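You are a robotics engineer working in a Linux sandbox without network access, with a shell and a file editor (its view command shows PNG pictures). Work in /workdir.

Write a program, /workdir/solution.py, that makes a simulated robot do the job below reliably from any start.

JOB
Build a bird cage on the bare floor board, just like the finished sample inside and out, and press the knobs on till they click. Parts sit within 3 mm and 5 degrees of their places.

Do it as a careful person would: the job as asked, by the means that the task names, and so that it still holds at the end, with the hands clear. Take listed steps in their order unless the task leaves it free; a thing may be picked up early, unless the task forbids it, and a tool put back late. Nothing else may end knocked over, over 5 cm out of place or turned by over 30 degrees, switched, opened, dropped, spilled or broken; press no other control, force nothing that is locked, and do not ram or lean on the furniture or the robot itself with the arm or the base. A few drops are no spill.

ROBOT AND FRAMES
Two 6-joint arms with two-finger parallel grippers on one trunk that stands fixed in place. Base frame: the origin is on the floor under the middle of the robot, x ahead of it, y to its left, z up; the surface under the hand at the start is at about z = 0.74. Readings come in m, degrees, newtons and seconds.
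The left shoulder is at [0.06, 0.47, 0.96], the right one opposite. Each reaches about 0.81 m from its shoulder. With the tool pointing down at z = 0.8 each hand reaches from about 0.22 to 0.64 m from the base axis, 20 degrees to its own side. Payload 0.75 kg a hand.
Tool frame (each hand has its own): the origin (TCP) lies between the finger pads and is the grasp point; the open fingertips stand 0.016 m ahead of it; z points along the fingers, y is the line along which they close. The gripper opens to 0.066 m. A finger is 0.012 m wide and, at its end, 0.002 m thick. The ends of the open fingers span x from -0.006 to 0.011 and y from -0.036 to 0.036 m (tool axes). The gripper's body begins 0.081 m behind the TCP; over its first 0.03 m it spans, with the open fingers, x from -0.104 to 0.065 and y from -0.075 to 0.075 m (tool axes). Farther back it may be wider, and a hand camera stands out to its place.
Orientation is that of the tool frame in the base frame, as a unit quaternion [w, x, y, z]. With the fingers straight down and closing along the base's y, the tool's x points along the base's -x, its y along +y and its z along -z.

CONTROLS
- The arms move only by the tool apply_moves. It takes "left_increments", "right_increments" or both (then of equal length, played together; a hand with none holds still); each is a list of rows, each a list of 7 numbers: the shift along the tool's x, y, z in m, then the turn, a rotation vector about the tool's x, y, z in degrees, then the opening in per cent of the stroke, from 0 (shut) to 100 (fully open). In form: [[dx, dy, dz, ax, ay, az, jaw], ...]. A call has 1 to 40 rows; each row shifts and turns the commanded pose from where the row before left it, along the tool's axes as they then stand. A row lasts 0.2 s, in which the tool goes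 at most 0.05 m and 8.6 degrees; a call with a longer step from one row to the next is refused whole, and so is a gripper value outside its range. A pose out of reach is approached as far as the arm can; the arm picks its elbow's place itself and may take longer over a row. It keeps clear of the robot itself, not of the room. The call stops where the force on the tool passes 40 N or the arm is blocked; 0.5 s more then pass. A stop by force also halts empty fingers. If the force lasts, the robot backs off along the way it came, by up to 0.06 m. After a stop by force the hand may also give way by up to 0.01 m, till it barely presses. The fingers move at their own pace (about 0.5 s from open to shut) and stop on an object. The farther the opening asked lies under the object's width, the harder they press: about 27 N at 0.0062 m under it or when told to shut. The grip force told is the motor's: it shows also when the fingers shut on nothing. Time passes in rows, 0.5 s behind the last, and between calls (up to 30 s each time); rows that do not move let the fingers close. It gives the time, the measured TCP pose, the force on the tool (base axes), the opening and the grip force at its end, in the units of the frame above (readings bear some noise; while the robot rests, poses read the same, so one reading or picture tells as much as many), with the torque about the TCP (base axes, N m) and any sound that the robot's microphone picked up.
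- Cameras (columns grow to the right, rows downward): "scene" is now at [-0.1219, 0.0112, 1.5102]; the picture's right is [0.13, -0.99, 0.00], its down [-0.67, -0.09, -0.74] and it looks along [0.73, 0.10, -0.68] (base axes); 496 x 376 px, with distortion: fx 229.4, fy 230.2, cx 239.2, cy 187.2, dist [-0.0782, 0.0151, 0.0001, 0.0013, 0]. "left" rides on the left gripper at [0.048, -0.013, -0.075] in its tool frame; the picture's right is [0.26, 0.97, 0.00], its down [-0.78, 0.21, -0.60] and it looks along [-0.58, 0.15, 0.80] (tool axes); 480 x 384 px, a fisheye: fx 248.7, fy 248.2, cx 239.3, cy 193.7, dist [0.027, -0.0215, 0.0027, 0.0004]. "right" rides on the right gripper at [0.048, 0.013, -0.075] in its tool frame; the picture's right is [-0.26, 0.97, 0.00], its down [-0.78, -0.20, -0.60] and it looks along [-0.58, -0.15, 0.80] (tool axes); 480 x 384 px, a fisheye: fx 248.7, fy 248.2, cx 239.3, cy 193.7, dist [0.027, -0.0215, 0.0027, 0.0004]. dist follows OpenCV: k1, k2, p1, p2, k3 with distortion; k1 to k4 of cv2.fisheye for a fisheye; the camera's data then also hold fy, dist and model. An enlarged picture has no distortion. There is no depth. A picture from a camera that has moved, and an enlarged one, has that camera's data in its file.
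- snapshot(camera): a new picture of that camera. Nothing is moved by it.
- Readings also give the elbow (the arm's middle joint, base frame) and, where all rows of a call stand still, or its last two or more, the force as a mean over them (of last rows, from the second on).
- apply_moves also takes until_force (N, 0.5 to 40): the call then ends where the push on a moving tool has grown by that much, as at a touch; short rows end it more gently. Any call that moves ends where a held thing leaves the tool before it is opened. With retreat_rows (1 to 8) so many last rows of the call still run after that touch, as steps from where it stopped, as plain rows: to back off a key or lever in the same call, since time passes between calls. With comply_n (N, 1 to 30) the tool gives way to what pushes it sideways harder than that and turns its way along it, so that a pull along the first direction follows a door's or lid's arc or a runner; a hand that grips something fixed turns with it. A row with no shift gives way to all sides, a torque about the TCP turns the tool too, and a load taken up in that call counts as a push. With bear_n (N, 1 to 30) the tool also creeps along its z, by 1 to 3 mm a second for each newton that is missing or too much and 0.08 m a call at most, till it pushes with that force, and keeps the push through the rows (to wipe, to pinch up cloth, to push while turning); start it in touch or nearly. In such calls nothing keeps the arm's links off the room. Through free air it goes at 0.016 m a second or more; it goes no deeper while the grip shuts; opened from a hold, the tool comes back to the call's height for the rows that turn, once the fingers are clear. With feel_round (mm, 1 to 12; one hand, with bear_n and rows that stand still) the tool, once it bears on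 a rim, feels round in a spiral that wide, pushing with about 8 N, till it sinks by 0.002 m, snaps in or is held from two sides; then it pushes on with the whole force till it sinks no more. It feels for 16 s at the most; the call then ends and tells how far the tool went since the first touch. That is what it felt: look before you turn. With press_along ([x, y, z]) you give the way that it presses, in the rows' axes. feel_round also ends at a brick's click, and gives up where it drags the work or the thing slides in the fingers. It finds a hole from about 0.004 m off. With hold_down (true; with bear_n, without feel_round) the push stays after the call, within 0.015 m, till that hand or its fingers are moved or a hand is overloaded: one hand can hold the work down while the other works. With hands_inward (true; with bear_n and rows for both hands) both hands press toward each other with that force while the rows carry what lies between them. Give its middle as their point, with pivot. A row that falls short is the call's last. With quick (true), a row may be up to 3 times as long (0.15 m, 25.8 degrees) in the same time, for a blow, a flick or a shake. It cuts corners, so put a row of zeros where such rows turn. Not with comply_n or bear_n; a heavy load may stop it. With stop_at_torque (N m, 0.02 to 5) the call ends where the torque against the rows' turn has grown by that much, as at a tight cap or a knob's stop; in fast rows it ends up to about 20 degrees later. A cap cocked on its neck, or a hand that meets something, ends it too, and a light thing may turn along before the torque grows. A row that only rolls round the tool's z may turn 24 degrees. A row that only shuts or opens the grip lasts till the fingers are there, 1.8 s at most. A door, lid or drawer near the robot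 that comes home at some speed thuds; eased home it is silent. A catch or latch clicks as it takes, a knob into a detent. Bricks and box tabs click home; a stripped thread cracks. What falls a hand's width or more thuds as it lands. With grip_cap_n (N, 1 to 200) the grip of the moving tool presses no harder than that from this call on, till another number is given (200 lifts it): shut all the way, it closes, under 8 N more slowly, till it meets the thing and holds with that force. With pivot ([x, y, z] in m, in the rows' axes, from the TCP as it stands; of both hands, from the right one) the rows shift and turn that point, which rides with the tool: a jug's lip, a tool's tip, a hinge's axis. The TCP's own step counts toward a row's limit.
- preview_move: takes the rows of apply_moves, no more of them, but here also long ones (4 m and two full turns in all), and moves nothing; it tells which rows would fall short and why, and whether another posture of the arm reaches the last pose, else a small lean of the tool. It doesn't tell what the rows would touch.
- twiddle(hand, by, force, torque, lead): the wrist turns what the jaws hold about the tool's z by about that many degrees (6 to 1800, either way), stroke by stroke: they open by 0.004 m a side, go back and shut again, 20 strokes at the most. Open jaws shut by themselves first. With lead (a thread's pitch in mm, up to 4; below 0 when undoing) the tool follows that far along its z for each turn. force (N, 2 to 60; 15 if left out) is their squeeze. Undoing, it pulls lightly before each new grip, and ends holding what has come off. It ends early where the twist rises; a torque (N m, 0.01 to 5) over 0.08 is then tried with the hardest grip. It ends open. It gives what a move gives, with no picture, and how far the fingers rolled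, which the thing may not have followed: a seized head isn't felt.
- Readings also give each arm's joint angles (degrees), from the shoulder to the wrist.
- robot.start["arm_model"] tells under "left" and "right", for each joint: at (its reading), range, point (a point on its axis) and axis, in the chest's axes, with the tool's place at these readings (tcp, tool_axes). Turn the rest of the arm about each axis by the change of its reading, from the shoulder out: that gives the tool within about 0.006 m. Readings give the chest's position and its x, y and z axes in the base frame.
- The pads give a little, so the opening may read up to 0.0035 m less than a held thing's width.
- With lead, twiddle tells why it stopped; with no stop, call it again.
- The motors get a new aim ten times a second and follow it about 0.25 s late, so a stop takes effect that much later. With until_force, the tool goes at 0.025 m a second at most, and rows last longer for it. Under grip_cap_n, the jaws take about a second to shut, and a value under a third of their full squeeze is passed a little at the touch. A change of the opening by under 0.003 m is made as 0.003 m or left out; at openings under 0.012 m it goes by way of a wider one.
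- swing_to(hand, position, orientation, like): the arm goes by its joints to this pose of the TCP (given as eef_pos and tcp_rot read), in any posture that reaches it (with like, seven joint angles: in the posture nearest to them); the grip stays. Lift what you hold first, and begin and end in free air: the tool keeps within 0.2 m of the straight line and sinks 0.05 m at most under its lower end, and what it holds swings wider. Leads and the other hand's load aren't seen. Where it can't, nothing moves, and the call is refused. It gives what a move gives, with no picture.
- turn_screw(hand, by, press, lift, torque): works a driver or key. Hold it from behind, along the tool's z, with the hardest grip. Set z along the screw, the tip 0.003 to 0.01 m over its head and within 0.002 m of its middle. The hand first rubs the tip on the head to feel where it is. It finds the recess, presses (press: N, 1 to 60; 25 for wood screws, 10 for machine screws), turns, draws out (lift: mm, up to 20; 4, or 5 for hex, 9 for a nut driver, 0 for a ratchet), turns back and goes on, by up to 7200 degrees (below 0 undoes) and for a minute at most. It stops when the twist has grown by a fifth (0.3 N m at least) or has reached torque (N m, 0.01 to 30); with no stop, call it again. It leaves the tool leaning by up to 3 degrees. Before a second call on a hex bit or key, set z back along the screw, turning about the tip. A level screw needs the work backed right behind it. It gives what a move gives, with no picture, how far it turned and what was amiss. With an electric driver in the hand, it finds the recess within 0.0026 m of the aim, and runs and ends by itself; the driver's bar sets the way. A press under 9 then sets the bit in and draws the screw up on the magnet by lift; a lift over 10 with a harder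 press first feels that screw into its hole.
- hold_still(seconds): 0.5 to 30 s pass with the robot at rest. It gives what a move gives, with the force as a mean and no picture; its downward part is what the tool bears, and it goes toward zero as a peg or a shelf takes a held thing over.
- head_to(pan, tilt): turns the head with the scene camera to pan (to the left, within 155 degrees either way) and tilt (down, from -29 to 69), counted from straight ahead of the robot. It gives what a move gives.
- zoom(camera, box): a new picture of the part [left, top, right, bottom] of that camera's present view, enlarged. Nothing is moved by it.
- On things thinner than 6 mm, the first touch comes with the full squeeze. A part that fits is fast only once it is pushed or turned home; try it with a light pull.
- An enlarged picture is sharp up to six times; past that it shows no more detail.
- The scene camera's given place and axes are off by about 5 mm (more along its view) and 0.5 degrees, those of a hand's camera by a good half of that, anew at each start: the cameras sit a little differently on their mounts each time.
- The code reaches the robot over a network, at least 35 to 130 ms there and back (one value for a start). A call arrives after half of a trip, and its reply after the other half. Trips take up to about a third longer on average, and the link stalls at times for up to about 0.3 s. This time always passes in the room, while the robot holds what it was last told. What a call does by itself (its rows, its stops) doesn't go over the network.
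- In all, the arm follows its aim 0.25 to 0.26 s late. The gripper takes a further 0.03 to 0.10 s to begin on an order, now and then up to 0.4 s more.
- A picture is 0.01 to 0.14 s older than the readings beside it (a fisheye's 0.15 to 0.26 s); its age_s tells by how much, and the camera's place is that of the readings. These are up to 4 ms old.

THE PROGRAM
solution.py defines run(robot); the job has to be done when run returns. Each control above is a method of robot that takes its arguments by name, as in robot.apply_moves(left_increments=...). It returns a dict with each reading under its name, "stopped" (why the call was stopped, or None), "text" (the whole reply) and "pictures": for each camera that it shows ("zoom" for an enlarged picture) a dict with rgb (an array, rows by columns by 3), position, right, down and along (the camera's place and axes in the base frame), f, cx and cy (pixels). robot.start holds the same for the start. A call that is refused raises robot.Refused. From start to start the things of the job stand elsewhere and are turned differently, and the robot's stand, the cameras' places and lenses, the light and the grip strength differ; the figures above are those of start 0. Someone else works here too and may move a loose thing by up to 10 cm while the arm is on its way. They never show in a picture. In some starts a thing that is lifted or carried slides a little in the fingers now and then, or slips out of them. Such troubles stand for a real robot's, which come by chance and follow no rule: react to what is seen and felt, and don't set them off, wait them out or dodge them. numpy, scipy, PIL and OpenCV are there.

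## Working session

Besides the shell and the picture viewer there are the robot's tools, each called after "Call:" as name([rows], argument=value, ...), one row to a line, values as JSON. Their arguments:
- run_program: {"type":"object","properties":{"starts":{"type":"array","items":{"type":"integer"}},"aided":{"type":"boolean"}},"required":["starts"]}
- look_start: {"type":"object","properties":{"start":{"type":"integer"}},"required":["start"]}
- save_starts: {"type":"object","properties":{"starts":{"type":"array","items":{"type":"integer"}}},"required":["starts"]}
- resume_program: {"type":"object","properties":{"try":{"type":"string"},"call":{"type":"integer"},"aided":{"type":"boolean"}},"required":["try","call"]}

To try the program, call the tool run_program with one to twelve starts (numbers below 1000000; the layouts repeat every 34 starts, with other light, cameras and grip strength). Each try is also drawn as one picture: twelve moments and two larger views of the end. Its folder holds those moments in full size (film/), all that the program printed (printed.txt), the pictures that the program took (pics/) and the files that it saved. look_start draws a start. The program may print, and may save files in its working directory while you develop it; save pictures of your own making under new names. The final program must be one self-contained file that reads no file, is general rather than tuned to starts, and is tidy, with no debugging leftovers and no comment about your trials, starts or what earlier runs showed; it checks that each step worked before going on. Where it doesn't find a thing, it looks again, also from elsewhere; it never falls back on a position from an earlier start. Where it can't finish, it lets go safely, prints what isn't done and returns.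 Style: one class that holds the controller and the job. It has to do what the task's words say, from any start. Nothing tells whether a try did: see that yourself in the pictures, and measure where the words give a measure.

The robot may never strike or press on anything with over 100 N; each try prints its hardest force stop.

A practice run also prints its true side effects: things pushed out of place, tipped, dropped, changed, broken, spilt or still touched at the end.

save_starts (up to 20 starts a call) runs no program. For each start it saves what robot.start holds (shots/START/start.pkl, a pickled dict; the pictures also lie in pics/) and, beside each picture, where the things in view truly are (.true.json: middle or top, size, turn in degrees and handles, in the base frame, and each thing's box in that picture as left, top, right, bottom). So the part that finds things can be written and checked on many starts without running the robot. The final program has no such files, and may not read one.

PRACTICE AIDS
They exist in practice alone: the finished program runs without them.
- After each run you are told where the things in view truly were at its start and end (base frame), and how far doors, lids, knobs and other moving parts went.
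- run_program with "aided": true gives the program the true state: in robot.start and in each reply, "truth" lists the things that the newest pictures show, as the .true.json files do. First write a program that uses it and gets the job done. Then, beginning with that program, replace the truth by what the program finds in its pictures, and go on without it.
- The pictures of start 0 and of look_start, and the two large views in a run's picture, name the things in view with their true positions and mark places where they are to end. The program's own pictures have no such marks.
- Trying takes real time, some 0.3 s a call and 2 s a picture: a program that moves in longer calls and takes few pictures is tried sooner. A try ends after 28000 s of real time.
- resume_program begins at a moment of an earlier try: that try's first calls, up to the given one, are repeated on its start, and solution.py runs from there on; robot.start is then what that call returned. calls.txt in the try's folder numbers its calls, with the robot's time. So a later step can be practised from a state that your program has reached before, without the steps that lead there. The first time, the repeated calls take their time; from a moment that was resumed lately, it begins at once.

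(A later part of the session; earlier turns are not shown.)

```bash
cd /workdir; cat src/f_look.py; cat src/z_dev.py src/run_dev.py
```

```text
    # ------------------------------------------------------------ looking

    def scenery(self):
        return self.things + self.arms[0].body + self.arms[1].body

    @staticmethod
    def view_of(camera, lens):
        view = SimpleNamespace(lens=lens, camera=camera, rgb=lens["rgb"].astype(np.float32))
        tint = colour_cast(view) if len(camera.tints) < 9 else None
        if tint is not None:
            camera.tints.append(tint)
            camera.tint = np.median(camera.tints, 0)
        return view

    def picture(self, camera, points=None, margin=0.02):
        """A new view, enlarged round the points where that gains something."""
        whole = SimpleNamespace(lens=camera.lens, camera=camera)
        size, half = np.array(camera.lens["rgb"].shape[1::-1]), np.inf
        if points is not None:
            uv = np.clip(pixels(whole, points), 0, size)
            scale = camera.lens["f"] / length(np.mean(points, 0) - world(camera)[:3, 3])
            half = max(np.ptp(uv, axis=0).max() / 2 + margin * scale, 0.045 * scale, 40)
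        if half < 135:
            middle = np.clip((uv.min(0) + uv.max(0)) / 2, half, size - half)
            box = np.r_[middle - half, middle + half].astype(int).tolist()
            lens = self.call("zoom", camera=camera.name, box=box)["pictures"]["zoom"]
        else:
            lens = self.call("snapshot", camera=camera.name)["pictures"][camera.name]
        for arm in self.arms:
            if arm.camera is camera:
                self.refine_joints(arm, lens_pose(lens) @ inv(arm.bracket), 0.02)
        return self.view_of(camera, lens)

    def shows(self, camera, points, but=()):
        """Which of the points a camera sees, through the given things if need be."""
        whole = SimpleNamespace(lens=camera.lens, camera=camera, rgb=camera.lens["rgb"])
        eye = world(camera)[:3, 3]
        depth = cast([thing for thing in self.scenery() if thing not in but], eye, unit(points - eye)).depth
        return in_picture(whole, points, 15) & (depth > length(points - eye) - 0.012)

    def match(self, views, targets, least=None):
        """Fit the targets to the views; the belief stays as it was unless the first of them matches well."""
        memory = remember(self.belief)
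        result = fit(self.belief, views, self.scenery(), targets)
        result.good = (result.match[targets[0].name] > (least or fair_match(targets[0]))
                       and result.strain < (12 if result.overall > 0.7 else 7))
        if not result.good:
            recall(self.belief, memory)
        return result

    def best_of(self, group, poses, views, place, turn, least=0.42, lead_by=0):
        """Try poses for the first of a group of things, each with so much doubt, and keep the one that fits best.

        It has to have so many more marks on edges than the least share of them; else the belief stays as it was.
        """
        lead, best, most = group[0], None, lead_by
        loosen(self.belief, lead, 0, 0)
        memory = remember(self.belief)
        for T in poses:
            put(lead, T)
            loosen(self.belief, lead, place, turn, afresh=True)
            result = fit(self.belief, views, self.scenery(), group)
            counts = np.array([result.count[thing.name] for thing in group])
            hits = counts @ [result.match[thing.name] for thing in group]
            if hits - least * (counts.sum() + 8) > most:
                best, most = remember(self.belief), hits - least * (counts.sum() + 8)
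            recall(self.belief, memory)
        if best:
            recall(self.belief, best)
        return most if best else 0

    def viewpoints(self, arm, points, distance, preference=None, but=(), keep_off=None):
        """Joint angles, the best first, from which the hand's camera sees the points well."""
        count, middle = 3000, points.mean(0)
        turns = (about(2, self.chance.uniform(-180, 180, count)) @ about(1, self.chance.uniform(110, 175, count))
                 @ about(2, self.chance.uniform(-180, 180, count)))
        ways, ranges = turns[:, :3, 2].copy(), distance * self.chance.uniform(1, 1.5, count)
        eyes = middle - ways * ranges[:, None]
        tools = turns @ about(1, 20) @ about(0, -5 * arm.side)
        tools[:, :3, 3] = eyes - tools[:, :3, :3] @ arm.camera.local[:3, 3]
        joints = self.joints_for(arm, tools)[:, 0]
        cost = awkwardness(joints) + 0.7 * length((joints - arm.joints) * JOINT_SWEEP) + 2 * ranges / distance
        cost = np.nan_to_num(cost + (preference(ways, joints) if preference else 0), nan=np.inf, posinf=np.inf)
        order = [k for k in np.argsort(cost)[:500] if np.isfinite(cost[k])]
        obstacles = self.obstacles(arm)
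        if keep_off is not None:
            obstacles = [np.concatenate(pair) for pair in zip(obstacles, keep_off)]
        order = np.array(order, int)[self.loaded_gaps(arm, joints[order], obstacles) > 0.03][:40] if order else []
        if not len(order):
            return []
        blockers = [thing for thing in self.things + self.other(arm).body if thing not in but]
        for k in order:
            depth = cast(blockers, eyes[k], unit(points - eyes[k])).depth
            cost[k] += 5 * np.mean(depth < length(points - eyes[k]) - 0.012)
        return joints[order[np.argsort(cost[order])]]

    def go_to_see(self, arm, points, distance=0.2, **wishes):
        for joints in self.viewpoints(arm, points, distance, **wishes)[:3]:
            if self.route(arm, joints) is not None:
                self.travel(arm, joints)
                return True
        return False

    # ------------------------------------------------------------ finding the things

    def missing(self):
        return [thing for thing in self.kit if thing.parent is None and thing not in self.things]

    def forget(self, lead):
        self.things = [thing for thing in self.things if not rides_on(thing, lead)]
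        self.stale = True

    def lose(self, part):
        """Take it that a part has left the fingers, its rack or its place, and may now lie any way."""
        attach(part, None)
        self.forget(part)
        self.fallen.append(part)
        for place in self.places:
            place.part = None if place.part is part else place.part

    def clear_of(self, lead, T, others):
        """Whether a thing could stand at this pose without going through the others."""
        return self.room(lead, T[None], boxes_of(others))[0] > -0.008

    def find(self, lead, views):
        """Look for a thing that rests on the table as usual, with those that ride on it."""
        group, known, others = self.group_of(lead), list(self.things), self.scenery()
        small = np.ptp(corners(group), axis=0).max() < 0.08
        self.things += group
        loosen(self.belief, lead, 0, 0)
        memory = remember(self.belief)
        for view in views:
            starts = about(2, self.chance.uniform(0, 360, 20000)) @ RESTS[lead.kind]
            poses = likely_poses([view], [unexplained(view, others)], group, starts, (1, 1, 0, 0, 0, 1), self.chance)
            poses = [T for T, _ in poses if not small or self.clear_of(lead, T, known)]
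            poses = [turned_round for T in poses for turned_round in spun(lead, T, 45 if lead.kind == "knob" else 180)]
            if self.best_of(group, poses, [view], *(((4, 4, 0), (0, 0, 20)) if small else ((7, 7, 0), (0, 0, 4)))):
                found = world(lead).copy()
                recall(self.belief, memory)
                put(lead, found)
                loosen(self.belief, lead, (4, 4, 0) if small else (8, 8, 0), (0, 0, 15 if small else 2), afresh=True)
                if self.match([self.picture(view.camera, corners(group))], group, 0.5).good:
                    return
        self.forget(lead)

    def guesses(self, part, views):
        """Poses in which a fallen part would explain colours in the views, on the table or on top of things."""
        starts = fallen_poses(part, 20000, self.chance)
        tops = [0, 0, 0, 0, 0.008, 0.02, 0.02] + [0.02 + ROOF_TOP * MM] * len(self.placed("roof"))
        starts[:, 2, 3] += self.chance.choice(tops, len(starts))
        likes = [unexplained(view, self.scenery()) for view in views]
        freedom = np.array([1, 1, 1, 1, 1, 1] if len(views) > 1 else [1, 1, 0.2, 0.3, 0.3, 1])
        return likely_poses(views, likes, [part], starts, freedom, self.chance)

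    def seats_near(self, part):
        """The seats, in its rack or on the board, that a part is near to: their poses and places, the nearest first."""
        seats = [(T, place) for place in self.places if place.kind == part.kind and not place.part
                 for T in self.goals(place, world(self.board))]
        seats += [(world(part.rack) @ part.racked, None)] if part.rack in self.things else []
        offs = [difference(T, world(part)) * (1, 1, 0.3, 0.03, 0.03, 0.03) for T, _ in seats]
        return [seats[k] for k in np.argsort([length(off) for off in offs]) if length(offs[k]) < 0.04]

    def find_fallen(self, part, views):
        """Look closely for a part that may lie any way: where it was last, and where the views show its colours."""
        last, middle, small = world(part).copy(), middle_of(part), part.kind in ("knob", "cup")
        seats = [T for T, _ in self.seats_near(part)[:1]]
        under = seats or [shift(z=TABLE_Z - samples(part)[:, 2].min()) @ last]
        leads = [(T, 0.7) for T in under if T[0, 3] > self.edge(T[1, 3])]
        leads += [guess for view in views for guess in self.guesses(part, [view])]
        leads = [(T, worth - 0.6 * length((T - last)[:2, 3])) for T, worth in leads]
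        tried = []
        for rough, worth in sorted(leads, key=lambda lead: -lead[1]):
            if worth < 0.1 or len(tried) > 2 or any(length(apply(rough, middle) - spot) < 0.06 for spot in tried):
                continue
            tried.append(apply(rough, middle))
            points = samples(part, rough)
            for arm in self.arms:
                if not arm.held and self.go_to_see(arm, points, 0.2 if small else 0.25, but=[self.board]):
                    break
            close = self.views_of(points, self.things, 0.1)[::-1]
            poses = [T for k in range(len(close)) for T, _ in self.guesses(part, close[k:] + close[:k])[:2 if small else 4]]
            if small and poses:
                close = self.views_of(samples(part, poses[0]), self.things, 0.04)
                stands = [np.eye(4), about(1, 180), *(about(2, np.arange(0, 360, 45)) @ about(1, 90))]
                poses = [pose(apply(T, middle)) @ stand @ pose(-middle) for T in poses for stand in stands]
            poses += [T @ askew for T in seats for askew in ill_seated(part)]
            self.things.append(part)
            if self.best_of([part], poses, close, 4, 15 if small else 4, fair_match(part) + 0.1, 25):
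                self.fallen = [other for other in self.fallen if other is not part]
                return self.count_in(part)
            self.things.remove(part)
        return None

    def count_in(self, part):
        """Take a part that is found sitting in its rack or in a free place as seated there."""
        for T, place in self.seats_near(part)[:1]:
            off = np.abs(difference(T, world(part)))
            if off[:3].max() < 0.003 and off[3:5].max() < 5 * DEG and off[5] < 16 * DEG:
                self.seat(part, self.board if place else part.rack, T)
                if place:
                    place.part = part

    def look_for_missing(self, views, whole=()):
        for lead in self.missing():
            if lead not in self.fallen and lead.kind in RESTS:
                self.find(lead, views if lead.kind in ("knob", "cup") else [*whole, *views])
        for part in self.missing():
            if part in self.parts and self.site is not None and self.board in self.things:
                self.find_fallen(part, views)

    def table_view(self, low, high):
        spots = np.array([(x, y, TABLE_Z) for x in (0.22, 0.88) for y in (low, high)])
        return self.picture(self.head, spots, 0)

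    def table_views(self):
        return [self.table_view(y - 0.2, y + 0.2) for y in (0.0, -0.36, 0.36)]

    def misplaced(self, views):
        """The large things on the table that don't show where they are believed to be."""
        out = []
        for lead in self.kit:
            if lead.parent is None and lead in self.things and lead not in [self.sample] + self.loose_and_small():
                memory = remember(self.belief)
                loosen(self.belief, lead, (1, 1, 0), (0, 0, 0.5))
                result = fit(self.belief, views, self.scenery(), [lead])
                recall(self.belief, memory)
                if result.count[lead.name] > 9 and result.match[lead.name] < 0.35:
                    out.append(lead)
        return out

    def review(self):
        """Check that the large things are where they are believed to be, and look for whatever has gone astray."""
        if self.stale or self.misplaced(self.table_views()):
            self.gather()

    def gather(self):
        """With the arms out of the way, look over the table for the things whose places aren't known."""
        for arm in self.arms:
            self.park(arm)
        views = self.table_views()
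        for lead in self.misplaced(views):
            self.forget(lead)
        self.look_for_missing(views, [self.table_view(-0.5, 0.55)])
        self.stale = False

    def search(self):
        """Look for the missing things with the hands' cameras, at the spots that the head doesn't see."""
        spots = np.array([(x, y, TABLE_Z + 0.01) for x in np.arange(0.27, 0.75, 0.025) for y in np.arange(-0.6, 0.6, 0.025)])
        spots = spots[least_gaps(np.array([[pose(spot)] for spot in spots]), np.zeros((1, 3)), boxes_of(self.things)) > 0.008]
        spots = spots[~self.shows(self.head, spots)]
        while len(spots) and self.missing():
            near = length(spots[:, None] - spots) < 0.09
            patch = near[near.sum(1).argmax()]
            arm = self.arms[int(spots[patch, 1].mean() < 0)]
            if self.go_to_see(arm, spots[patch], 0.22):
                patch |= self.shows(arm.camera, spots) & (length(spots - world(arm.camera)[:3, 3]) < 0.35)
                self.look_for_missing([self.picture(arm.camera)])
            spots = spots[~patch]
        self.stale = False

    def look_round(self):
        """Place the hands' cameras by the fingers that they see, and turn the head to the table."""
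        for arm in self.arms:
            self.match([self.view_of(arm.camera, arm.camera.lens)], arm.fingers)
            loosen(self.belief, arm.camera, (0.15, 0.15, 0.6), 0, world(arm.tool))
            self.swing(arm, self.parking(arm))
        self.call("head_to", pan=0, tilt=48)
        lens = self.call("snapshot", camera="scene")["pictures"]["scene"]
        self.head = self.new_camera("scene", lens)
        loosen(self.belief, self.head, (5, 5, 8), 0.5, world(self.head))
        self.edge = table_edge(self.view_of(self.head, lens))

    def calibrate(self, arm):
        """Find the joints' errors from views of the known things, taken in postures that differ much."""
        def sameness(_, joints):
            visited = [self.parking(arm)] + arm.visited
            return -np.minimum(length((joints[:, None] - visited) * (2, 1, 1, 1, 1, 0.5)).min(1), 90) / 30

        while len(arm.visited) < 4:
            if not self.go_to_see(arm, corners([self.board]), 0.28, preference=sameness):
                raise RuntimeError(f"the {arm.name} hand gets no view of the board")
            targets = [thing for thing in self.kit if thing in self.things and thing.kind != "knob"]
            if not self.match([self.picture(arm.camera)], targets).good:
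                raise RuntimeError("the board isn't where it was")
            arm.visited.append(arm.joints)
        self.park(arm)

    def seat(self, part, holder, T):
        """Take it that the part sits in its holder at this pose, but for its play."""
        part.parent = holder
        put(part, T)
        place, turn = PLAY[part.kind.split()[-1]]
        loosen(self.belief, part, place, turn, T, afresh=True)
        if holder.kind == "wall rack":
            loosen(self.belief, part, (2, 0, 0), (2, 0, 0), T)

    def views_of(self, points, but=(), margin=0.02):
        """Views from all cameras that have a fair share of the points in sight."""
        views = []
        for camera in [self.head] + [arm.camera for arm in self.arms]:
            seen = self.shows(camera, points, but)
            if seen.mean() > 0.25 and (camera is self.head or length(world(camera)[:3, 3] - points.mean(0)) < 0.42):
                views.append(self.picture(camera, points[seen], margin))
        return views


import pickle, time, io, base64, zlib, sys
np.set_printoptions(precision=2, suppress=True, linewidth=200)
_fit = fit
LOG = []
VERBOSE = [True]
def short(n): return n.replace(' of the ', '/').replace(' rack', 'R').replace('sample', 'S')
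def overlay(view, things, targets, scale=1.5):
    im = cv2.resize(view.lens['rgb'], None, fx=scale, fy=scale, interpolation=cv2.INTER_CUBIC)
    m = edge_marks(view, things, targets, most=1500)
    if m:
        find_edges(m, 4); ok = ((m.score > .1) & (np.abs(m.place) < 1.3)).any(1)
        for p, o in zip(m.uv, ok):
            c = (p + .5) * scale - .5
            cv2.circle(im, (int(c[0] * 16), int(c[1] * 16)), 12, (0, 255, 255) if o else (255, 0, 255), -1, cv2.LINE_AA, 4)
    return im
def upgrade(d):
    for p in d.parts:
        if not hasattr(p, 'rack'):
            p.rack = next((r for r in d.racks if r.name in p.name), None)
            p.racked = p.rack and flat(*np.multiply(RACKED[p.rack.kind][int(p.name.split(' of ')[0][-1]) - 1][1], MM), 0)
class Dev(CageBuilder):
    n = 0; calls = 0
    def call(self, control, **a):
        r = super().call(control, **a); self.calls += 1; self.last = {k: v for k, v in r.items() if k != 'pictures'}; self.now = r.get('time_s', 0) or getattr(self, 'now', 0)
        for l in r['text'].splitlines():
            if control not in ('zoom', 'snapshot') and not l.startswith(('left_', 'right_', 'time_s', 'chest', 'head pan', 'left joints', 'right joints', 'stops so far', 'stopped in')): print('  TEXT', self.calls, l[:200])
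        if r.get('stopped'): print('  STOP', self.calls, control, r['stopped'])
        return r
    def note(self, tag, views, targets, text):
        self.n += 1
        print(f'  [{self.n}@{self.calls}] {tag}', '+'.join(v.camera.name for v in views), text)
        ims = [overlay(v, self.scenery(), targets) for v in views]; H = max(i.shape[0] for i in ims)
        cv2.imwrite(f'v{self.n:03d}.jpg', np.hstack([np.pad(i, ((0, H - i.shape[0]), (0, 0), (0, 0))) for i in ims])[..., ::-1], [1, 88])
    def match(self, views, targets, *a, **k):
        before = world(targets[0]).copy(); t = time.process_time()
        r = super().match(views, targets, *a, **k)
        d = difference(world(targets[0]), before)
        self.note('match', views, targets, ('ok ' if r.good else 'BAD ') + ' '.join(f'{short(x.name)}:{r.match[x.name]:.2f}/{r.count[x.name]}' for x in targets[:3]) + f' all {r.overall:.2f} strain {r.strain:.1f} moved {d[:3]/MM} {d[3:]/DEG} {time.process_time()-t:.1f}s')
        return r
    def best_of(self, group, poses, views, *a, **k):
        t = time.process_time(); r = super().best_of(group, poses, views, *a, **k)
        self.note('best_of', views, group, f'{short(group[0].name)} n={len(poses)} worth {r:.2f} at {centre(group[0])/MM} {heading(world(group[0])[:,0]):.0f} {time.process_time()-t:.1f}s')
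        return r
    def drive(self, arm, path, force=(0, 0, 0), touching=False):
        if arm.held and not touching: self.drop_on_way(arm, path)
        j0, aim0 = arm.joints.copy(), arm.aim.copy()
        r = super().drive(arm, path, force, touching)
        LOG.append(dict(arm=arm.name, j0=j0, aim0=aim0, path=path, force=np.array(force), touching=touching, j1=arm.joints.copy(), aim1=arm.aim.copy(), held=arm.held and arm.held.kind, stopped=r, call=self.calls, lag=(arm.drift.copy(), arm.friction.copy()), f=self.last[arm.name + '_force']))
        return r
    def report(self):
        for a in self.arms: print(a.name, 'offsets', self.offsets(a), 'mount', difference(a.camera.local, a.bracket)[:3] / MM, a.friction)
    def dump(self, name):
        r, self.robot = self.robot, None
        for c in [self.head] + [a.camera for a in self.arms]: c.lens = dict(c.lens, rgb=np.zeros_like(c.lens['rgb']))
        pickle.dump(self.__dict__, open(name, 'wb')); self.robot = r
    fails = 0
    def look_round(self):
        if self.head is None: super().look_round()
    def attempt(self, step, *a):
        def traced(*a):
            try: step(*a)
            except ValueError: import traceback; traceback.print_exc(file=sys.stdout); raise
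        return super().attempt(traced, *a)
    dropped = ()
    def drop_on_way(self, arm, path):
        kind = arm.held.kind.split()[-1]
        if kind in DROPS and kind not in self.dropped and len(path) > 12 and self.site is not None:
            self.dropped += (kind,)
            chance = np.random.default_rng(int(abs(arm.joints[0]) * 1000))
            self.drive(arm, path[:int(len(path) * chance.uniform(.15, .95))], touching=True)
            self.drop(arm)
    def drop(self, arm):
        part = arm.held; print('== DROP', part.name, 'at', centre(part) / MM)
        arm.held = None; self.send(arm, [[0.] * 6 + [min(100, (arm.width + .008) / STROKE * 100)]] * 6); self.send(arm, [[0.] * 6 + [arm.jaw]] * 3); self.lose(part)
        raise RuntimeError('dropped for practice')
    def take(self, plan):
        fresh = plan.arm.held is None and self.other(plan.arm).held is None
        super().take(plan); kind = plan.part.kind.split()[-1] + '^'
        if fresh and kind in DROPS and kind not in self.dropped: self.dropped += (kind,); self.drop(plan.arm)
    def guesses(self, part, views):
        t = time.process_time(); r = super().guesses(part, views)
        print(f'  [g@{self.calls}]', short(part.name), '+'.join(v.camera.name for v in views), ' '.join(f'{w:.2f}@{np.rint(apply(T, middle_of(part)) / MM).astype(int)}' for T, w in r[:3]), f'{time.process_time()-t:.1f}s')
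        return r
    def find_fallen(self, part, views):
        super().find_fallen(part, views)
        print(f'== @{self.calls} [{self.n}] fallen', short(part.name), *((centre(part) / MM, 'up', world(part)[2, :3]) if part in self.things else ('not found',)))
    def review(self):
        self.dump(f'ck{self.calls:03d}.pkl'); self.steps -= 1
        if self.steps < 0: raise KeyboardInterrupt
        super().review()
    def recover(self, *a, **k):
        self.fails += 1; self.dump(f'fail{self.calls:03d}.pkl')
        if self.fails > MAXFAIL: raise KeyboardInterrupt
        super().recover(*a, **k)
    def say(self, what, plan):
        g = world(plan.part) @ plan.grip
        print(f'== @{self.calls} t={self.now:.0f} {what} {short(plan.part.name)} {plan.arm.name} cost {plan.cost:.1f} tilt {np.arccos(np.clip(-g[2,2],-1,1))/DEG:.0f}', f'width {plan.how.width/MM:.0f} to {plan.path[-1][:2,3]/MM} {heading(plan.path[-1][:,0]):.0f}' if what == 'pull' else f'to {plan.goal[:3,3]/MM}')
    def fit_part(self, plan): self.say('fit', plan); super().fit_part(plan)
    def hand_over(self, plan):
        plan.goal = plan.onward.start; self.say('pass', plan); super().hand_over(plan)
    def lay_aside(self, plan): self.say('aside', plan); super().lay_aside(plan)
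    def straighten(self, plan): print(f'== @{self.calls} straighten {short(plan.part.name)} {plan.arm.name} {plan.cost:.1f}'); super().straighten(plan)
    def press(self, place): print(f'== @{self.calls} press {place.part.name}'); super().press(place)
    def pull(self, plan): self.say('pull', plan); super().pull(plan)
    def set_jaws(self, arm, width, *a, **k):
        r = super().set_jaws(arm, width, *a, **k)
        if width == 0 or abs(arm.width - width) > .003: print(f'   jaws @{self.calls} {width/MM:.0f} -> {arm.width/MM:.1f}')
        return r
MAXFAIL = 24
def run(robot):
    if DROPS[0].isdigit():
        r = np.random.default_rng(int(np.sum(robot.start['pictures']['scene']['rgb'])))
        DROPS[:] = r.choice([k + m for k in ('post', 'post', 'perch', 'wall', 'wall', 'cup', 'knob', 'roof') for m in ('', '^')], int(DROPS[0]), replace=False).tolist(); print('DROPS', DROPS)
    if CK:
        d = Dev.__new__(Dev); d.__dict__.update(pickle.loads(zlib.decompress(base64.b64decode(CK)))); d.robot = robot
        for t in d.kit + d.places + d.scenery(): t.shape = SHAPES.get(t.kind)
        [d.__dict__.setdefault(k, v) for k, v in dict(stale=False, fallen=[], pulls=0, setbacks=0).items()]
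        for a in d.arms: a.__dict__.setdefault('drift', np.zeros(6)); a.__dict__.setdefault('friction', np.ones(6))
        upgrade(d); d.read(robot.start)
    else: d = Dev(robot)
    d.steps = STEPS
    try: d.build()
    except KeyboardInterrupt: pass
    except Exception:
        import traceback; traceback.print_exc(file=sys.stdout)
    print('END', sum(p.part is not None for p in d.places), 'clicked', d.clicks, 'fails', d.fails, 'cpu', round(time.process_time()))
    pickle.dump(LOG, open('drives.pkl', 'wb'))
    d.dump('end.pkl'); print(' \n' * 900)
```

```bash
cd /workdir; cat src/g_plan.py; cat src/d_grips.py
```

```text
    # ------------------------------------------------------------ choosing grips and spots

    def stances(self, arm, places, grips, rise):
        """How awkward each grip is at each place, and the joints: backed off, at the place, half risen and risen."""
        tools = places[:, None] @ grips
        joints = self.joints_for(arm, np.stack([tools @ shift(z=-BACK_OFF), tools, shift(z=rise / 2) @ tools,
                                                shift(z=rise) @ tools], 2))
        cost = awkwardness(joints).max(-2)
        cost[np.abs(np.diff(joints, axis=-3)).max((-3, -1)) > 50] = np.inf
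        return cost.min(-1), np.take_along_axis(joints, cost.argmin(-1)[..., None, None, None], -2)[..., 0, :]

    def tightness(self, arm, joints, width, opening, obstacles):
        """A cost for each stance that grows as the arm comes near to things."""
        if not len(joints):
            return np.zeros(0)
        way = np.concatenate([joints, (joints[:, :2] + joints[:, 1:3]) / 2], 1)
        widths = np.tile([opening, opening, width, width, opening, width], len(way))
        gaps = self.gaps(arm, way.reshape(-1, 6), obstacles, widths, 0.018).reshape(len(way), -1)
        gaps = np.minimum(gaps.min(1), gaps[:, 0] / 2)
        return np.where(gaps > 0.0012, (np.maximum(0.009 - gaps, 0) / 0.005) ** 2, np.inf)

    def takes(self, arm, part, how, but=()):
        """The cost of taking a part where it is by each grip, and the stances."""
        (cost,), (joints,) = self.stances(arm, world(part)[None], how.tools, how.lift)
        able, obstacles = np.isfinite(cost), self.obstacles(arm, [part, *but], other_arm=False)
        cost[able] += how.costs[able] + self.tightness(arm, joints[able], how.width, how.opening, obstacles)
        return cost + self.chance.uniform(0, min(self.setbacks, 3), len(cost)), joints  # after failures, try other grips

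    def offers(self, part, how):
        """For each arm that can take a part, or already holds it, the grips with their costs and stances."""
        for arm in self.arms:
            if arm.held is part:
                return [(arm, inv(part.local)[None], np.zeros(1), arm.joints[None])]
        found = [(arm, *self.takes(arm, part, how)) for arm in self.arms if not arm.held]
        return [(arm, how.tools[np.isfinite(cost)], cost[np.isfinite(cost)], joints[np.isfinite(cost), 0])
                for arm, cost, joints in found if np.isfinite(cost).any()]

    def plan(self, part, how, offers, goals, rise, extra=0.0, but=None, besides=()):
        """The best of the offered grips to take a part to one of the goals, each of which may cost extra."""
        best = SimpleNamespace(cost=np.inf, part=part)
        for arm, grips, taking, take in offers if len(goals) else ():
            obstacles = boxes_of([thing for thing in [*self.things, *besides] if thing not in (part, but)])
            putting, put_down = self.stances(arm, shift(z=how.drop) @ goals, grips, rise - how.drop)
            total = putting + taking + np.reshape(extra, (-1, 1))
            order = np.argsort(total, axis=None)[:min(np.isfinite(total).sum(), 1500)]
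            for first in range(0, len(order), 20):
                goal, grip = np.unravel_index(order[first:first + 20], total.shape)
                if total[goal[0], grip[0]] > best.cost:
                    break
                cost = total[goal, grip] + self.tightness(arm, put_down[goal, grip], how.width, how.width + 0.01, obstacles)
                k = cost.argmin()
                if cost[k] < best.cost:
                    best = SimpleNamespace(cost=cost[k], arm=arm, part=part, how=how, grip=grips[grip[k]],
                                           goal=goals[goal[k]], start=world(part).copy(), place=None,
                                           take=take[grip[k]], hover=put_down[goal[k], grip[k], 3])
        return best

    @staticmethod
    def goals(place, board):
        """The poses that look the same as a part in its place, on a board with the given pose."""
        return board @ place.local @ about(2, np.arange(0, 360, place.symmetry))

    def plans_for(self, part, places):
        """A plan to take the part to each of the places."""
        how, plans = HANDLING[part.kind], []
        offers = self.offers(part, how)
        for place in places:
            goals = self.goals(place, world(self.board))[:None if place.kind == part.kind else 0]
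            plans.append(self.plan(part, how, offers, goals, how.depth + HOVER, but=place.part))
            plans[-1].place = place
        return plans

    def share_out(self, parts, places):
        """The plans that bring the parts to the places at the least cost, and that cost."""
        plans = [self.plans_for(part, places) for part in parts]
        cost = np.reshape([min(plan.cost, 20) + 99 * (plan.part.kind != plan.place.kind) for row in plans for plan in row],
                          (len(parts), len(places)))
        pairs = linear_sum_assignment(cost)
        return [plans[i][j] for i, j in zip(*pairs)], cost[pairs].sum()

    @staticmethod
    @contextmanager
    def supposing(moves):
        """Suppose for a while that parts have gone to other poses."""
        before = [(part, part.local) for part, _ in moves]
        for part, T in moves:
            put(part, T)
        yield
        for part, local in before:
            part.local = local

    def first_of(self, parts, places):
        """The plan to go on with: the one after which the rest is easiest."""
        def outlook(plan):
            with self.supposing([(plan.part, plan.goal)]):
                return 1.2 * plan.cost + self.share_out([part for part in parts if part is not plan.part],
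                                                        [place for place in places if place is not plan.place])[1]

        plans = self.share_out(parts, places)[0]
        return min([plan for plan in plans if np.isfinite(plan.cost)], key=outlook, default=plans[0])

    def placing(self, arm, place, boards):
        """How awkward each grip is at a place, for each pose of the board."""
        how = HANDLING[place.kind]
        goals = [shift(z=how.drop) @ self.goals(place, board)[::max(1, 45 // place.symmetry)] for board in boards]
        return np.array([self.stances(arm, poses, how.tools, how.depth + HOVER - how.drop)[0].min(0) for poses in goals])

    def puts(self, arm, part, places):
        """The cost of putting a part in the easiest of the places by each grip."""
        how = HANDLING[part.kind]
        goals = np.concatenate([self.goals(place, world(self.board))[::max(1, 90 // place.symmetry)] for place in places])
        cost, joints = self.stances(arm, shift(z=how.drop) @ goals, how.tools, how.depth + HOVER - how.drop)
        able, obstacles = np.isfinite(cost), self.obstacles(arm, [part], other_arm=False)
        cost[able] += self.tightness(arm, joints[able], how.width, how.width + 0.01, obstacles)
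        return cost.min(0) + how.costs

    def plan_handover(self, part, places):
        """A plan for one hand to hold a part out to the other, which takes it to a place or else hands it back."""
        usual, best = HANDLING[part.kind], SimpleNamespace(cost=np.inf)
        middle = middle_of(part)
        poses = np.array([pose(self.chance.uniform((0.3, -0.15, 0.88), (0.5, 0.15, 1.15)), turn) @ pose(-middle)
                          for turn in Rotation.from_quat(self.chance.standard_normal((700, 4))).as_matrix()])
        obstacles = boxes_of([thing for thing in self.things if thing is not part])
        poses = poses[self.room(part, poses, obstacles) > 0.05]
        puts = {arm.name: self.puts(arm, part, places) for arm in self.arms}
        for how in handlings(part.kind):
            for giver, grips, taking, take in self.offers(part, how):
                taker, first = self.other(giver), np.argsort(taking)[:16]
                gaps = np.array([hand_gaps(grip, how, usual.tools, usual) for grip in grips[first]])
                pairs = (taking[first, None] + np.minimum(puts[taker.name], puts[giver.name].min() + usual.costs + 5)
                         + np.where(gaps > 0.001, ((0.02 - gaps) / 0.012) ** 2, np.inf))
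                for i, j in zip(*np.unravel_index(np.argsort(pairs, axis=None)[:40], pairs.shape)):
                    if pairs[i, j] >= best.cost:
                        break
                    both = (grips[first[i]], usual.tools[j])
                    (giving, give), (getting, get) = [self.stances(arm, poses, grip[None], 0)
                                                      for arm, grip in zip((giver, taker), both)]
                    levers = sum(length(poses[:, :2, :3] @ (grip[:3, 3] - middle)) for grip in both)
                    total = (pairs[i, j] + giving[:, 0] + getting[:, 0] + 6 * levers
                             + 0.4 * length(np.nan_to_num(give[:, 0, 1] - take[first[i]]) * JOINT_SWEEP))
                    for k in np.argsort(total)[:6]:
                        if total[k] < best.cost and self.may_meet(giver, give[k, 0], get[k, 0], usual.opening, obstacles):
                            onward = SimpleNamespace(cost=0, arm=taker, part=part, how=usual, grip=both[1], start=poses[k],
                                                     take=get[k, 0, 0])
                            best = SimpleNamespace(cost=total[k], arm=giver, part=part, how=how, grip=both[0], onward=onward,
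                                                   start=world(part).copy(), take=take[first[i]], hover=give[k, 0, 1])
        return best

    def may_meet(self, giver, give, get, opening, obstacles):
        """Whether two arms in these stances are clear of the things and, but for their fingers, of each other."""
        (ours, halves), (theirs, _) = [self.arm_boxes(arm, joints[:2], opening)
                                       for arm, joints in ((giver, give), (self.other(giver), get))]
        fingers = sum(len(finger.shape.halves) for finger in giver.fingers)
        return all(least_gaps(one, halves, obstacles).min() > 0.03
                   and least_gaps(one[:, :-fingers], halves[:-fingers], heaped(two, halves)).min() > 0.02
                   for one, two in ((ours, theirs), (theirs, ours)))

    def onward(self, kind, spots, board, handover=np.inf):
        """How awkward it is to take a part from each of the spots to a place, on a board with the given pose."""
        how, cost = HANDLING[kind], np.full(len(spots), 12.0)
        for arm in self.arms if len(spots) else ():
            placing = np.min([self.placing(arm, place, [board])[0] for place in self.places
                              if place.kind == kind and not place.part], 0) + how.costs
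            cost = np.minimum(cost, (self.stances(arm, spots, how.tools, how.lift)[0] + np.minimum(placing, handover)).min(1))
        return cost

    @staticmethod
    def room(thing, poses, obstacles):
        """The gap between a thing in each pose and some boxes."""
        return least_gaps(poses[:, None] @ thing.shape.middles, thing.shape.halves, obstacles, False, 0.12)

    def on_table(self, poses, points):
        """How far inside the table's front edge the points lie, at the least, for each pose."""
        spots = poses @ np.c_[points, np.ones(len(points))].T
        return (spots[:, 0] - self.edge(spots[:, 1])).min(1)

    def plan_aside(self, part, way=(), anyhow=False):
        """A plan to lay a part on a free spot, out of the way of the cage, from where it can go to its place."""
        spots = np.array([flat(*spot, 0, yaw) for *spot, yaw in
                          self.chance.uniform((0.27, -0.52, 0), (0.68, 0.55, 360), (2500, 3))])
        spots = spots @ (fallen_poses(part, len(spots), self.chance) if anyhow else RESTS[part.kind])
        spots[:100, :2, 3] = world(part)[:2, 3]
        room = self.room(part, spots, boxes_of([thing for thing in self.things + self.missing() if thing is not part]))
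        room = np.minimum(room, self.room(part, spots, swept(self.board, [self.site])) - 0.04)
        room = np.minimum(room, self.room(part, spots, way)) if len(way) else room
        inside = self.on_table(spots, corners([frame("", kind=part.kind)]))
        good = np.flatnonzero((room > 0.018) & (inside > 0.02))[:300]
        extra = (self.onward(part.kind, spots[good], self.site) + (np.maximum(0.08 - room[good], 0) / 0.04) ** 2
                 + np.maximum(0.05 - inside[good], 0) / 0.03 + 2 * length(spots[good, :2, 3] - world(part)[:2, 3]))
        if anyhow:
            extra = 100 * (spots[good, 2, :3] @ middle_of(part) + spots[good, 2, 3])
        if part.kind == "knob" and not lies(part):
            spots = spots @ about(2, self.chance.choice(range(0, 360, 45), len(spots)))  # any side may come to lie on top
        cage = [frame("cage", self.site, kind="cage")] * (part.kind == "knob" and not anyhow)  # it stands by then
        return cheapest(self.plan(part, how, self.offers(part, how), spots[good], how.lift, extra, besides=cage)
                        for how in handlings(part.kind))

    def hardship(self, knob, moves):
        """How hard a knob is to take after parts have gone to other poses."""
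        with self.supposing(moves):
            return min(self.takes(arm, knob, how)[0].min() for arm in self.arms for how in handlings("knob"))

    def plan_clearing(self):
        """A plan to lay aside a knob that the cage would hem in; None if there is nothing to gain."""
        parts, places = [sorted((thing for thing in group if thing.kind != "knob"), key=lambda thing: thing.kind)
                         for group in (self.parts, self.places)]
        built = [(part, world(place)) for part, place in zip(parts, places)]
        for knob in self.loose_and_small():
            later = self.hardship(knob, built) if knob.kind == "knob" else 0
            if later > 2 and later > self.hardship(knob, []) + 0.3:
                plan = self.plan_aside(knob)
                if np.isfinite(plan.cost) and self.hardship(knob, built + [(knob, plan.goal)]) + 0.7 < later:
                    return plan
        return None

    def loose_and_small(self):
        return [part for part in self.parts if part in self.things and part.parent is None and part.kind in ("knob", "cup")]

    def sweep(self, thing, goal, how=None):
        """Poses along which a thing can be dragged to a goal, the small things in that way, and a cost."""
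        small, start = self.loose_and_small(), world(thing)
        large = boxes_of([other for other in self.things if other not in small and not rides_on(other, thing)])
        twist, count = difference(goal, start), 60
        vias = twist * self.chance.uniform(0, 1, (count, 2))[:, [0, 0, 0, 1, 1, 1]]
        vias[:, :2] += self.chance.normal(0, 0.045, (count, 2))
        vias[0] = twist / 2
        paths = np.array([[nudged(start, t) for t in np.vstack([np.linspace(0, via, 9), np.linspace(via, twist, 9)[1:]])]
                          for via in vias])
        poses = paths.reshape(-1, 4, 4)
        room = self.room(thing, poses, large).reshape(count, -1)
        hits = np.array([self.room(thing, poses, boxes_of([other])).reshape(count, -1)[:, 1:].min(1) < 0.01 for other in small])
        cost = (np.maximum(np.minimum(room[:, 0] - 0.002, 0.012) - room.min(1), 0) / 0.003 + np.sum(hits, 0)
                + 3 * (length(vias[:, :2]) + length(vias[:, :2] - twist[:2])))
        cost += 100 * np.maximum(0.06 - self.on_table(poses, np.zeros((1, 3))).reshape(count, -1).min(1), 0)
        if how:
            awkward = np.min([(self.stances(arm, poses, how.tools, how.lift)[0] + how.costs).min(1) for arm in self.arms], 0)
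            cost += 0.5 * np.minimum(awkward, 8).reshape(count, -1).max(1)
        k = cost.argmin()
        return SimpleNamespace(path=paths[k], cost=cost[k], in_way=[other for other, hit in zip(small, hits) if hit[k]])

    def best_site(self, thing, poses, cost):
        """Of the poses with their costs, the best one to drag a thing to."""
        cost = cost + 0.6 * sum(self.room(thing, poses, boxes_of([other])) < 0.01 for other in self.loose_and_small())
        return poses[min(np.argsort(cost)[:8], key=lambda k: cost[k] + 0.5 * self.sweep(thing, poses[k]).cost)]

    def free_sites(self, thing, poses, feet):
        """Those of the poses in which a thing is clear of the other large things, with its feet on the table."""
        small = self.loose_and_small()
        large = boxes_of([other for other in self.things if other not in small and not rides_on(other, thing)])
        poses = poses[(self.room(thing, poses, large) > 0.02) & (self.on_table(poses, feet) > 0.006)]
        if not len(poses):
            raise RuntimeError(f"there is no room for the {thing.name} within reach")
        return poses

    def building_site(self):
        """A pose of the board in which the arms reach all its places."""
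        boards = np.array([flat(x, y, 0, yaw) @ RESTS["board"] for x in np.arange(0.36, 0.5, 0.02)
                           for y in np.arange(-0.1, 0.19, 0.025) for yaw in range(0, 360, 15)])
        boards = self.free_sites(self.board, boards, FEET)
        boards = boards[np.argsort(boards[:, 0, 3] + 0.3 * np.abs(boards[:, 1, 3] - 0.04))[:260]]
        cost = (0.8 + self.pulls ** 2 / 6) * length(rotvec(boards @ inv(world(self.board))))
        for kind in sorted({place.kind for place in self.places}):
            how, parts = HANDLING[kind], [part for part in self.parts if part.kind == kind and part in self.things]
            # Taking a part is counted no dearer than laying it aside first.
            taking = [np.min([how.costs + 4] + [self.takes(arm, part, how, self.parts)[0] for part in parts], 0)
                      for arm in self.arms]
            for place in self.places:
                if place.kind == kind and kind != "cup":
                    cost += np.minimum(15, np.min([(self.placing(arm, place, boards) + grips).min(1)
                                                   for arm, grips in zip(self.arms, taking)], 0))
        return self.best_site(self.board, boards, cost)

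    def rack_site(self, part):
        """A pose of its rack from which a part can go to its place more easily; None if there is none."""
        rack, spread = part.parent, np.array([0.04, 0.04, 0, 0, 0, 15 * DEG])
        racks = np.array([nudged(world(rack), twist) for twist in self.chance.standard_normal((400, 6)) * spread])
        racks = self.free_sites(rack, racks, corners([frame("", kind=rack.kind)]) * 0.7)
        away = np.array([self.displacement(T, rack.home) for T in racks])
        now, *cost = self.onward(part.kind, np.array([world(part), *racks @ part.local]), world(self.board), 4)
        return self.best_site(rack, racks, cost + away + (away > 1)) if min(cost + away) + 1.5 < now else None

    def pinch_site(self):
        """A pose to which the board can be hooked, without turning, to be pinched more easily; None if there is none."""
        how, steps = HANDLING["board"], np.arange(-0.2, 0.21, 0.02)
        boards = self.free_sites(self.board, np.array([shift(x, y) for x in steps for y in steps]) @ world(self.board), FEET)
        away, cost = length(boards[:, :2, 3] - self.site[:2, 3]), []
        for T in [world(self.board), *boards[np.argsort(away)[:80]]]:
            with self.supposing([(self.board, T)]):
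                cost.append(min(self.takes(arm, self.board, how, self.loose_and_small())[0].min() for arm in self.arms))
        if min(cost) + 2 < cost[0]:
            return self.best_site(self.board, boards[np.argsort(away)[:80]], cost[1:] + 10 * np.sort(away)[:80])
        return None

    @staticmethod
    def displacement(T, home):
        """How far a rack stands from its own pose; up to 1, it may be left so."""
        off = difference(T, home)
        return max(length(off[:3]) / 0.03, length(off[3:]) / (15 * DEG))

    def plan_pull(self, thing, how, path):
        """The arm and grip that drag a thing best, and farthest, along a path."""
        best = SimpleNamespace(cost=np.inf)
        for arm in self.arms:
            awkward, joints = self.stances(arm, path, how.tools, how.lift)
            awkward[1:][np.abs(np.diff(joints[:, :, 1], axis=0)).max(-1) > 30] = np.inf
            cost = np.maximum.accumulate(awkward) + how.costs + np.linspace(10, 0, len(path))[:, None]
            cost[:2] = np.inf
            obstacles = self.obstacles(arm, self.group_of(thing), other_arm=False)
            taking = self.takes(arm, thing, how)[0]
            for grip in np.argsort(cost.min(0) + taking)[:25]:
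                able = np.isfinite(np.maximum.accumulate(awkward[:, grip]))
                tight = np.full(len(path), np.inf)
                tight[able] = self.tightness(arm, joints[able, grip], how.width, how.width, obstacles)
                total = cost[:, grip] + np.maximum.accumulate(tight) + taking[grip]
                if total.min() < best.cost:
                    best = SimpleNamespace(cost=total.min(), arm=arm, part=thing, how=how, grip=how.tools[grip],
                                           start=path[0], take=joints[0, grip, 0], path=path[1:total.argmin() + 1])
        return best

# ---------------------------------------------------------------- how each thing is held

PINCH = np.array([0.0028, 0, 0.0055])  # the middle of the pads in the tool's frame
FINGERTIP = np.array([(-0.0012, 0, 0.0161), (0.0076, 0, 0.0161)])  # the corners of a fingertip
BACK_OFF, HOVER = 0.045, 0.012
ALL_ROUND = range(0, 360, 15)


def handling(kind, width, spare, points, azimuths, tilts, cost, uprights=(np.eye(4),), shallow=0, by_tips=False,
             squeeze=200, lift=30, depth=0, drop=0):
    """A thing's grips: at points, closing across each azimuth, leaning by each tilt, and either way round.

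    The middle of the pads comes to the point, or with by_tips the lower corner of the fingertips. In mm: the thing's
    width there, how much wider the jaws open, how much nearer to the fingertips than usual it is held, how far it is
    lifted when taken, how deep it goes into its place, and how far it slides home by its own weight.
    """
    tools, costs = [], []
    for point, upright, azimuth, tilt, roll in itertools.product(points, uprights, azimuths, tilts, (0, 180)):
        turn = about(2, azimuth) @ about(1, 180 - tilt) @ about(2, roll)
        middle = FINGERTIP[apply(turn, FINGERTIP)[:, 2].argmin()] if by_tips else PINCH + UP * shallow * MM
        tools.append(pose(np.multiply(point, MM)) @ upright @ turn @ pose(-middle))
        costs.append(cost(point, azimuth, tilt) if tilt > 0 or roll == 0 else np.inf)
    tools, costs = np.array(tools), np.array(costs)
    own = SHAPES[kind].middles, SHAPES[kind].halves
    free = least_gaps(tools[:, None] @ SHAPES["hand"].middles, SHAPES["hand"].halves, own, table=False) > 0.006
    free &= np.isfinite(costs)
    return SimpleNamespace(width=width * MM, opening=(width + spare) * MM, squeeze=squeeze, depth=depth * MM,
                           lift=lift * MM, drop=drop * MM, by_tips=by_tips, tools=tools[free], costs=costs[free])


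def leaning(best, leeway):
    return lambda point, azimuth, tilt: ((tilt - best) / leeway) ** 2


def perch_cost(point, azimuth, tilt):
    """The fingers straddle the perch's bar, or else reach in under it from the side."""
    under = point[2] < 50
    return (tilt / 90) ** 2 + 0.7 * under if azimuth % 180 or (under and tilt >= 45) else np.inf


def wall_handlings(kind, half, offsets):
    """A wall is held by its top rail, and let go in its grooves before it is home: held lower down, its corners would
    lever the posts over. Lying flat, it has to be taken by a stile, which is a weak grip."""
    return {kind: handling(kind, 6, 18, [(x, 0, 141) for x in offsets], (0, 180), range(0, 71, 10),
                           lambda point, azimuth, tilt: (point[0] / 55) ** 2 + (tilt / 70) ** 2,
                           lift=36, depth=POST_HEIGHT, drop=55),
            "lying " + kind: handling(kind, 12, 6, [(x, 0, z) for x in (6 - half, half - 6) for z in (52, 97)], (90, 270),
                                      range(0, 46, 15), lambda point, azimuth, tilt: 8 + (tilt / 30) ** 2,
                                      [about(0, a) @ shift(z=-1.6 * MM) for a in (90, -90)], by_tips=True)}


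def hand_boxes(tools, width):
    """The boxes of a hand with its fingers so wide apart, for each pose of the tool."""
    parts = [(SHAPES["hand"], 0), (SHAPES["finger 1"], width / 2), (SHAPES["finger -1"], -width / 2)]
    return (tools[:, None] @ np.concatenate([shift(y=y) @ part.middles for part, y in parts]),
            np.concatenate([part.halves for part, _ in parts]))


def hand_gaps(grip, how, others, other_how):
    """The least gap between a hand at a grip and one at each of the other grips, as they open and back off in turn."""
    def states(tools, way):
        return [hand_boxes(tools @ shift(z=z), width) for z, width in
                ((0, way.width), (0, way.opening), (-BACK_OFF / 3, way.opening))]

    ours, theirs = [heaped(*boxes) for boxes in states(grip[None], how)], states(others, other_how)
    return np.min([least_gaps(*theirs[j], ours[i], False, 0.02) for i, j in ((0, 0), (0, 1), (0, 2), (1, 0), (2, 0))], 0)


def cheapest(plans):
    return min(plans, key=lambda plan: plan.cost, default=SimpleNamespace(cost=np.inf))


HANDLING = {
    "perch": handling("perch", 11, 22, [(0, 0, 56), (0, 0, 28)], range(0, 360, 90), range(0, 91, 15), perch_cost, depth=TENON),
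    "cup": handling("cup", 38, 22, [(0, 0, 26)], ALL_ROUND, range(0, 61, 15), leaning(0, 60), squeeze=10, depth=RECESS_DEPTH),
    "post": handling("post", 20, 16, [(0, 0, z) for z in (132, 105, 70)], range(0, 360, 90), range(15, 91, 15),
                     lambda point, azimuth, tilt: ((tilt - 40) / 80) ** 2 + 0.5 * (point[2] < 100), depth=TENON),
    "roof": handling("roof", 23, 24, [(0, 0, 27)], ALL_ROUND, range(0, 61, 15), leaning(0, 60), depth=PEG_TOP - POST_HEIGHT),
    "knob": handling("knob", 21, 20, [(0, 0, 13)], range(0, 360, 90), range(0, 121, 10), leaning(45, 80), shallow=5,
                     depth=16),
    **wall_handlings("short wall", 62, range(-40, 41, 20)),
    **wall_handlings("long wall", 102, range(-75, 76, 25)),
    **wall_handlings("door wall", 102, range(-75, 76, 25)),
    # A part that is only to be laid down elsewhere, or handed to the other arm, may be taken in more ways.
    "lying knob": handling("knob", 24.5, 23.5, [(0, 0, 13)], ALL_ROUND, range(0, 71, 14), uprights=[about(1, -90)], shallow=5,
                           cost=lambda point, azimuth, tilt: (tilt / 80) ** 2 + abs(wrap(azimuth, 180)) / 60),
    "upturned knob": handling("knob", 21, 20, [(0, 0, 13)], range(0, 360, 45), range(120, 181, 15), leaning(150, 80), shallow=5),
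    "lying cup": handling("cup", 38, 22, [(0, 0, 8)], ALL_ROUND, range(75, 181, 15), leaning(150, 90), squeeze=10),
    "lying post": handling("post", 20, 16, [(0, 0, z) for z in (25, 75, 125)], range(0, 360, 90), range(30, 151, 15),
                           leaning(90, 80), shallow=5),
    "lying perch": handling("perch", 11, 18, [(0, 0, 24)], (0, 180), range(45, 151, 15), leaning(90, 80), shallow=6),
    "pressed knob": handling("knob", 6, 0, [(0, 0, KNOB_LENGTH - 0.5)], ALL_ROUND, range(8, 70, 10), leaning(15, 40),
                             by_tips=True, lift=5),
    # The board is dragged by the strip beside the cup's recess; fingers that spread in the recess can't turn it.
    "board": handling("board", 55, 10, [(97.5, 0, 0)], (90, 270), range(0, 51, 10), leaning(0, 40), shallow=2.5),
    "hooked board": handling("board", 30, -24, [(*RECESS, -3)], ALL_ROUND, range(0, 46, 15), leaning(0, 35), shallow=6),
    "wall rack": handling("wall rack", 16, 20, [(x, y, 16) for x in (-45, 45) for y in (-115, -70, -35, 0)], (90, 270),
                          range(0, 61, 15), leaning(15, 60))}
STAGES = (("cup",), ("post", "perch"), ("short wall", "door wall", "long wall"), ("roof",), ("knob",))


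def handlings(kind):
    return [HANDLING[name] for name in (kind, "lying " + kind, "upturned " + kind) if name in HANDLING]
```

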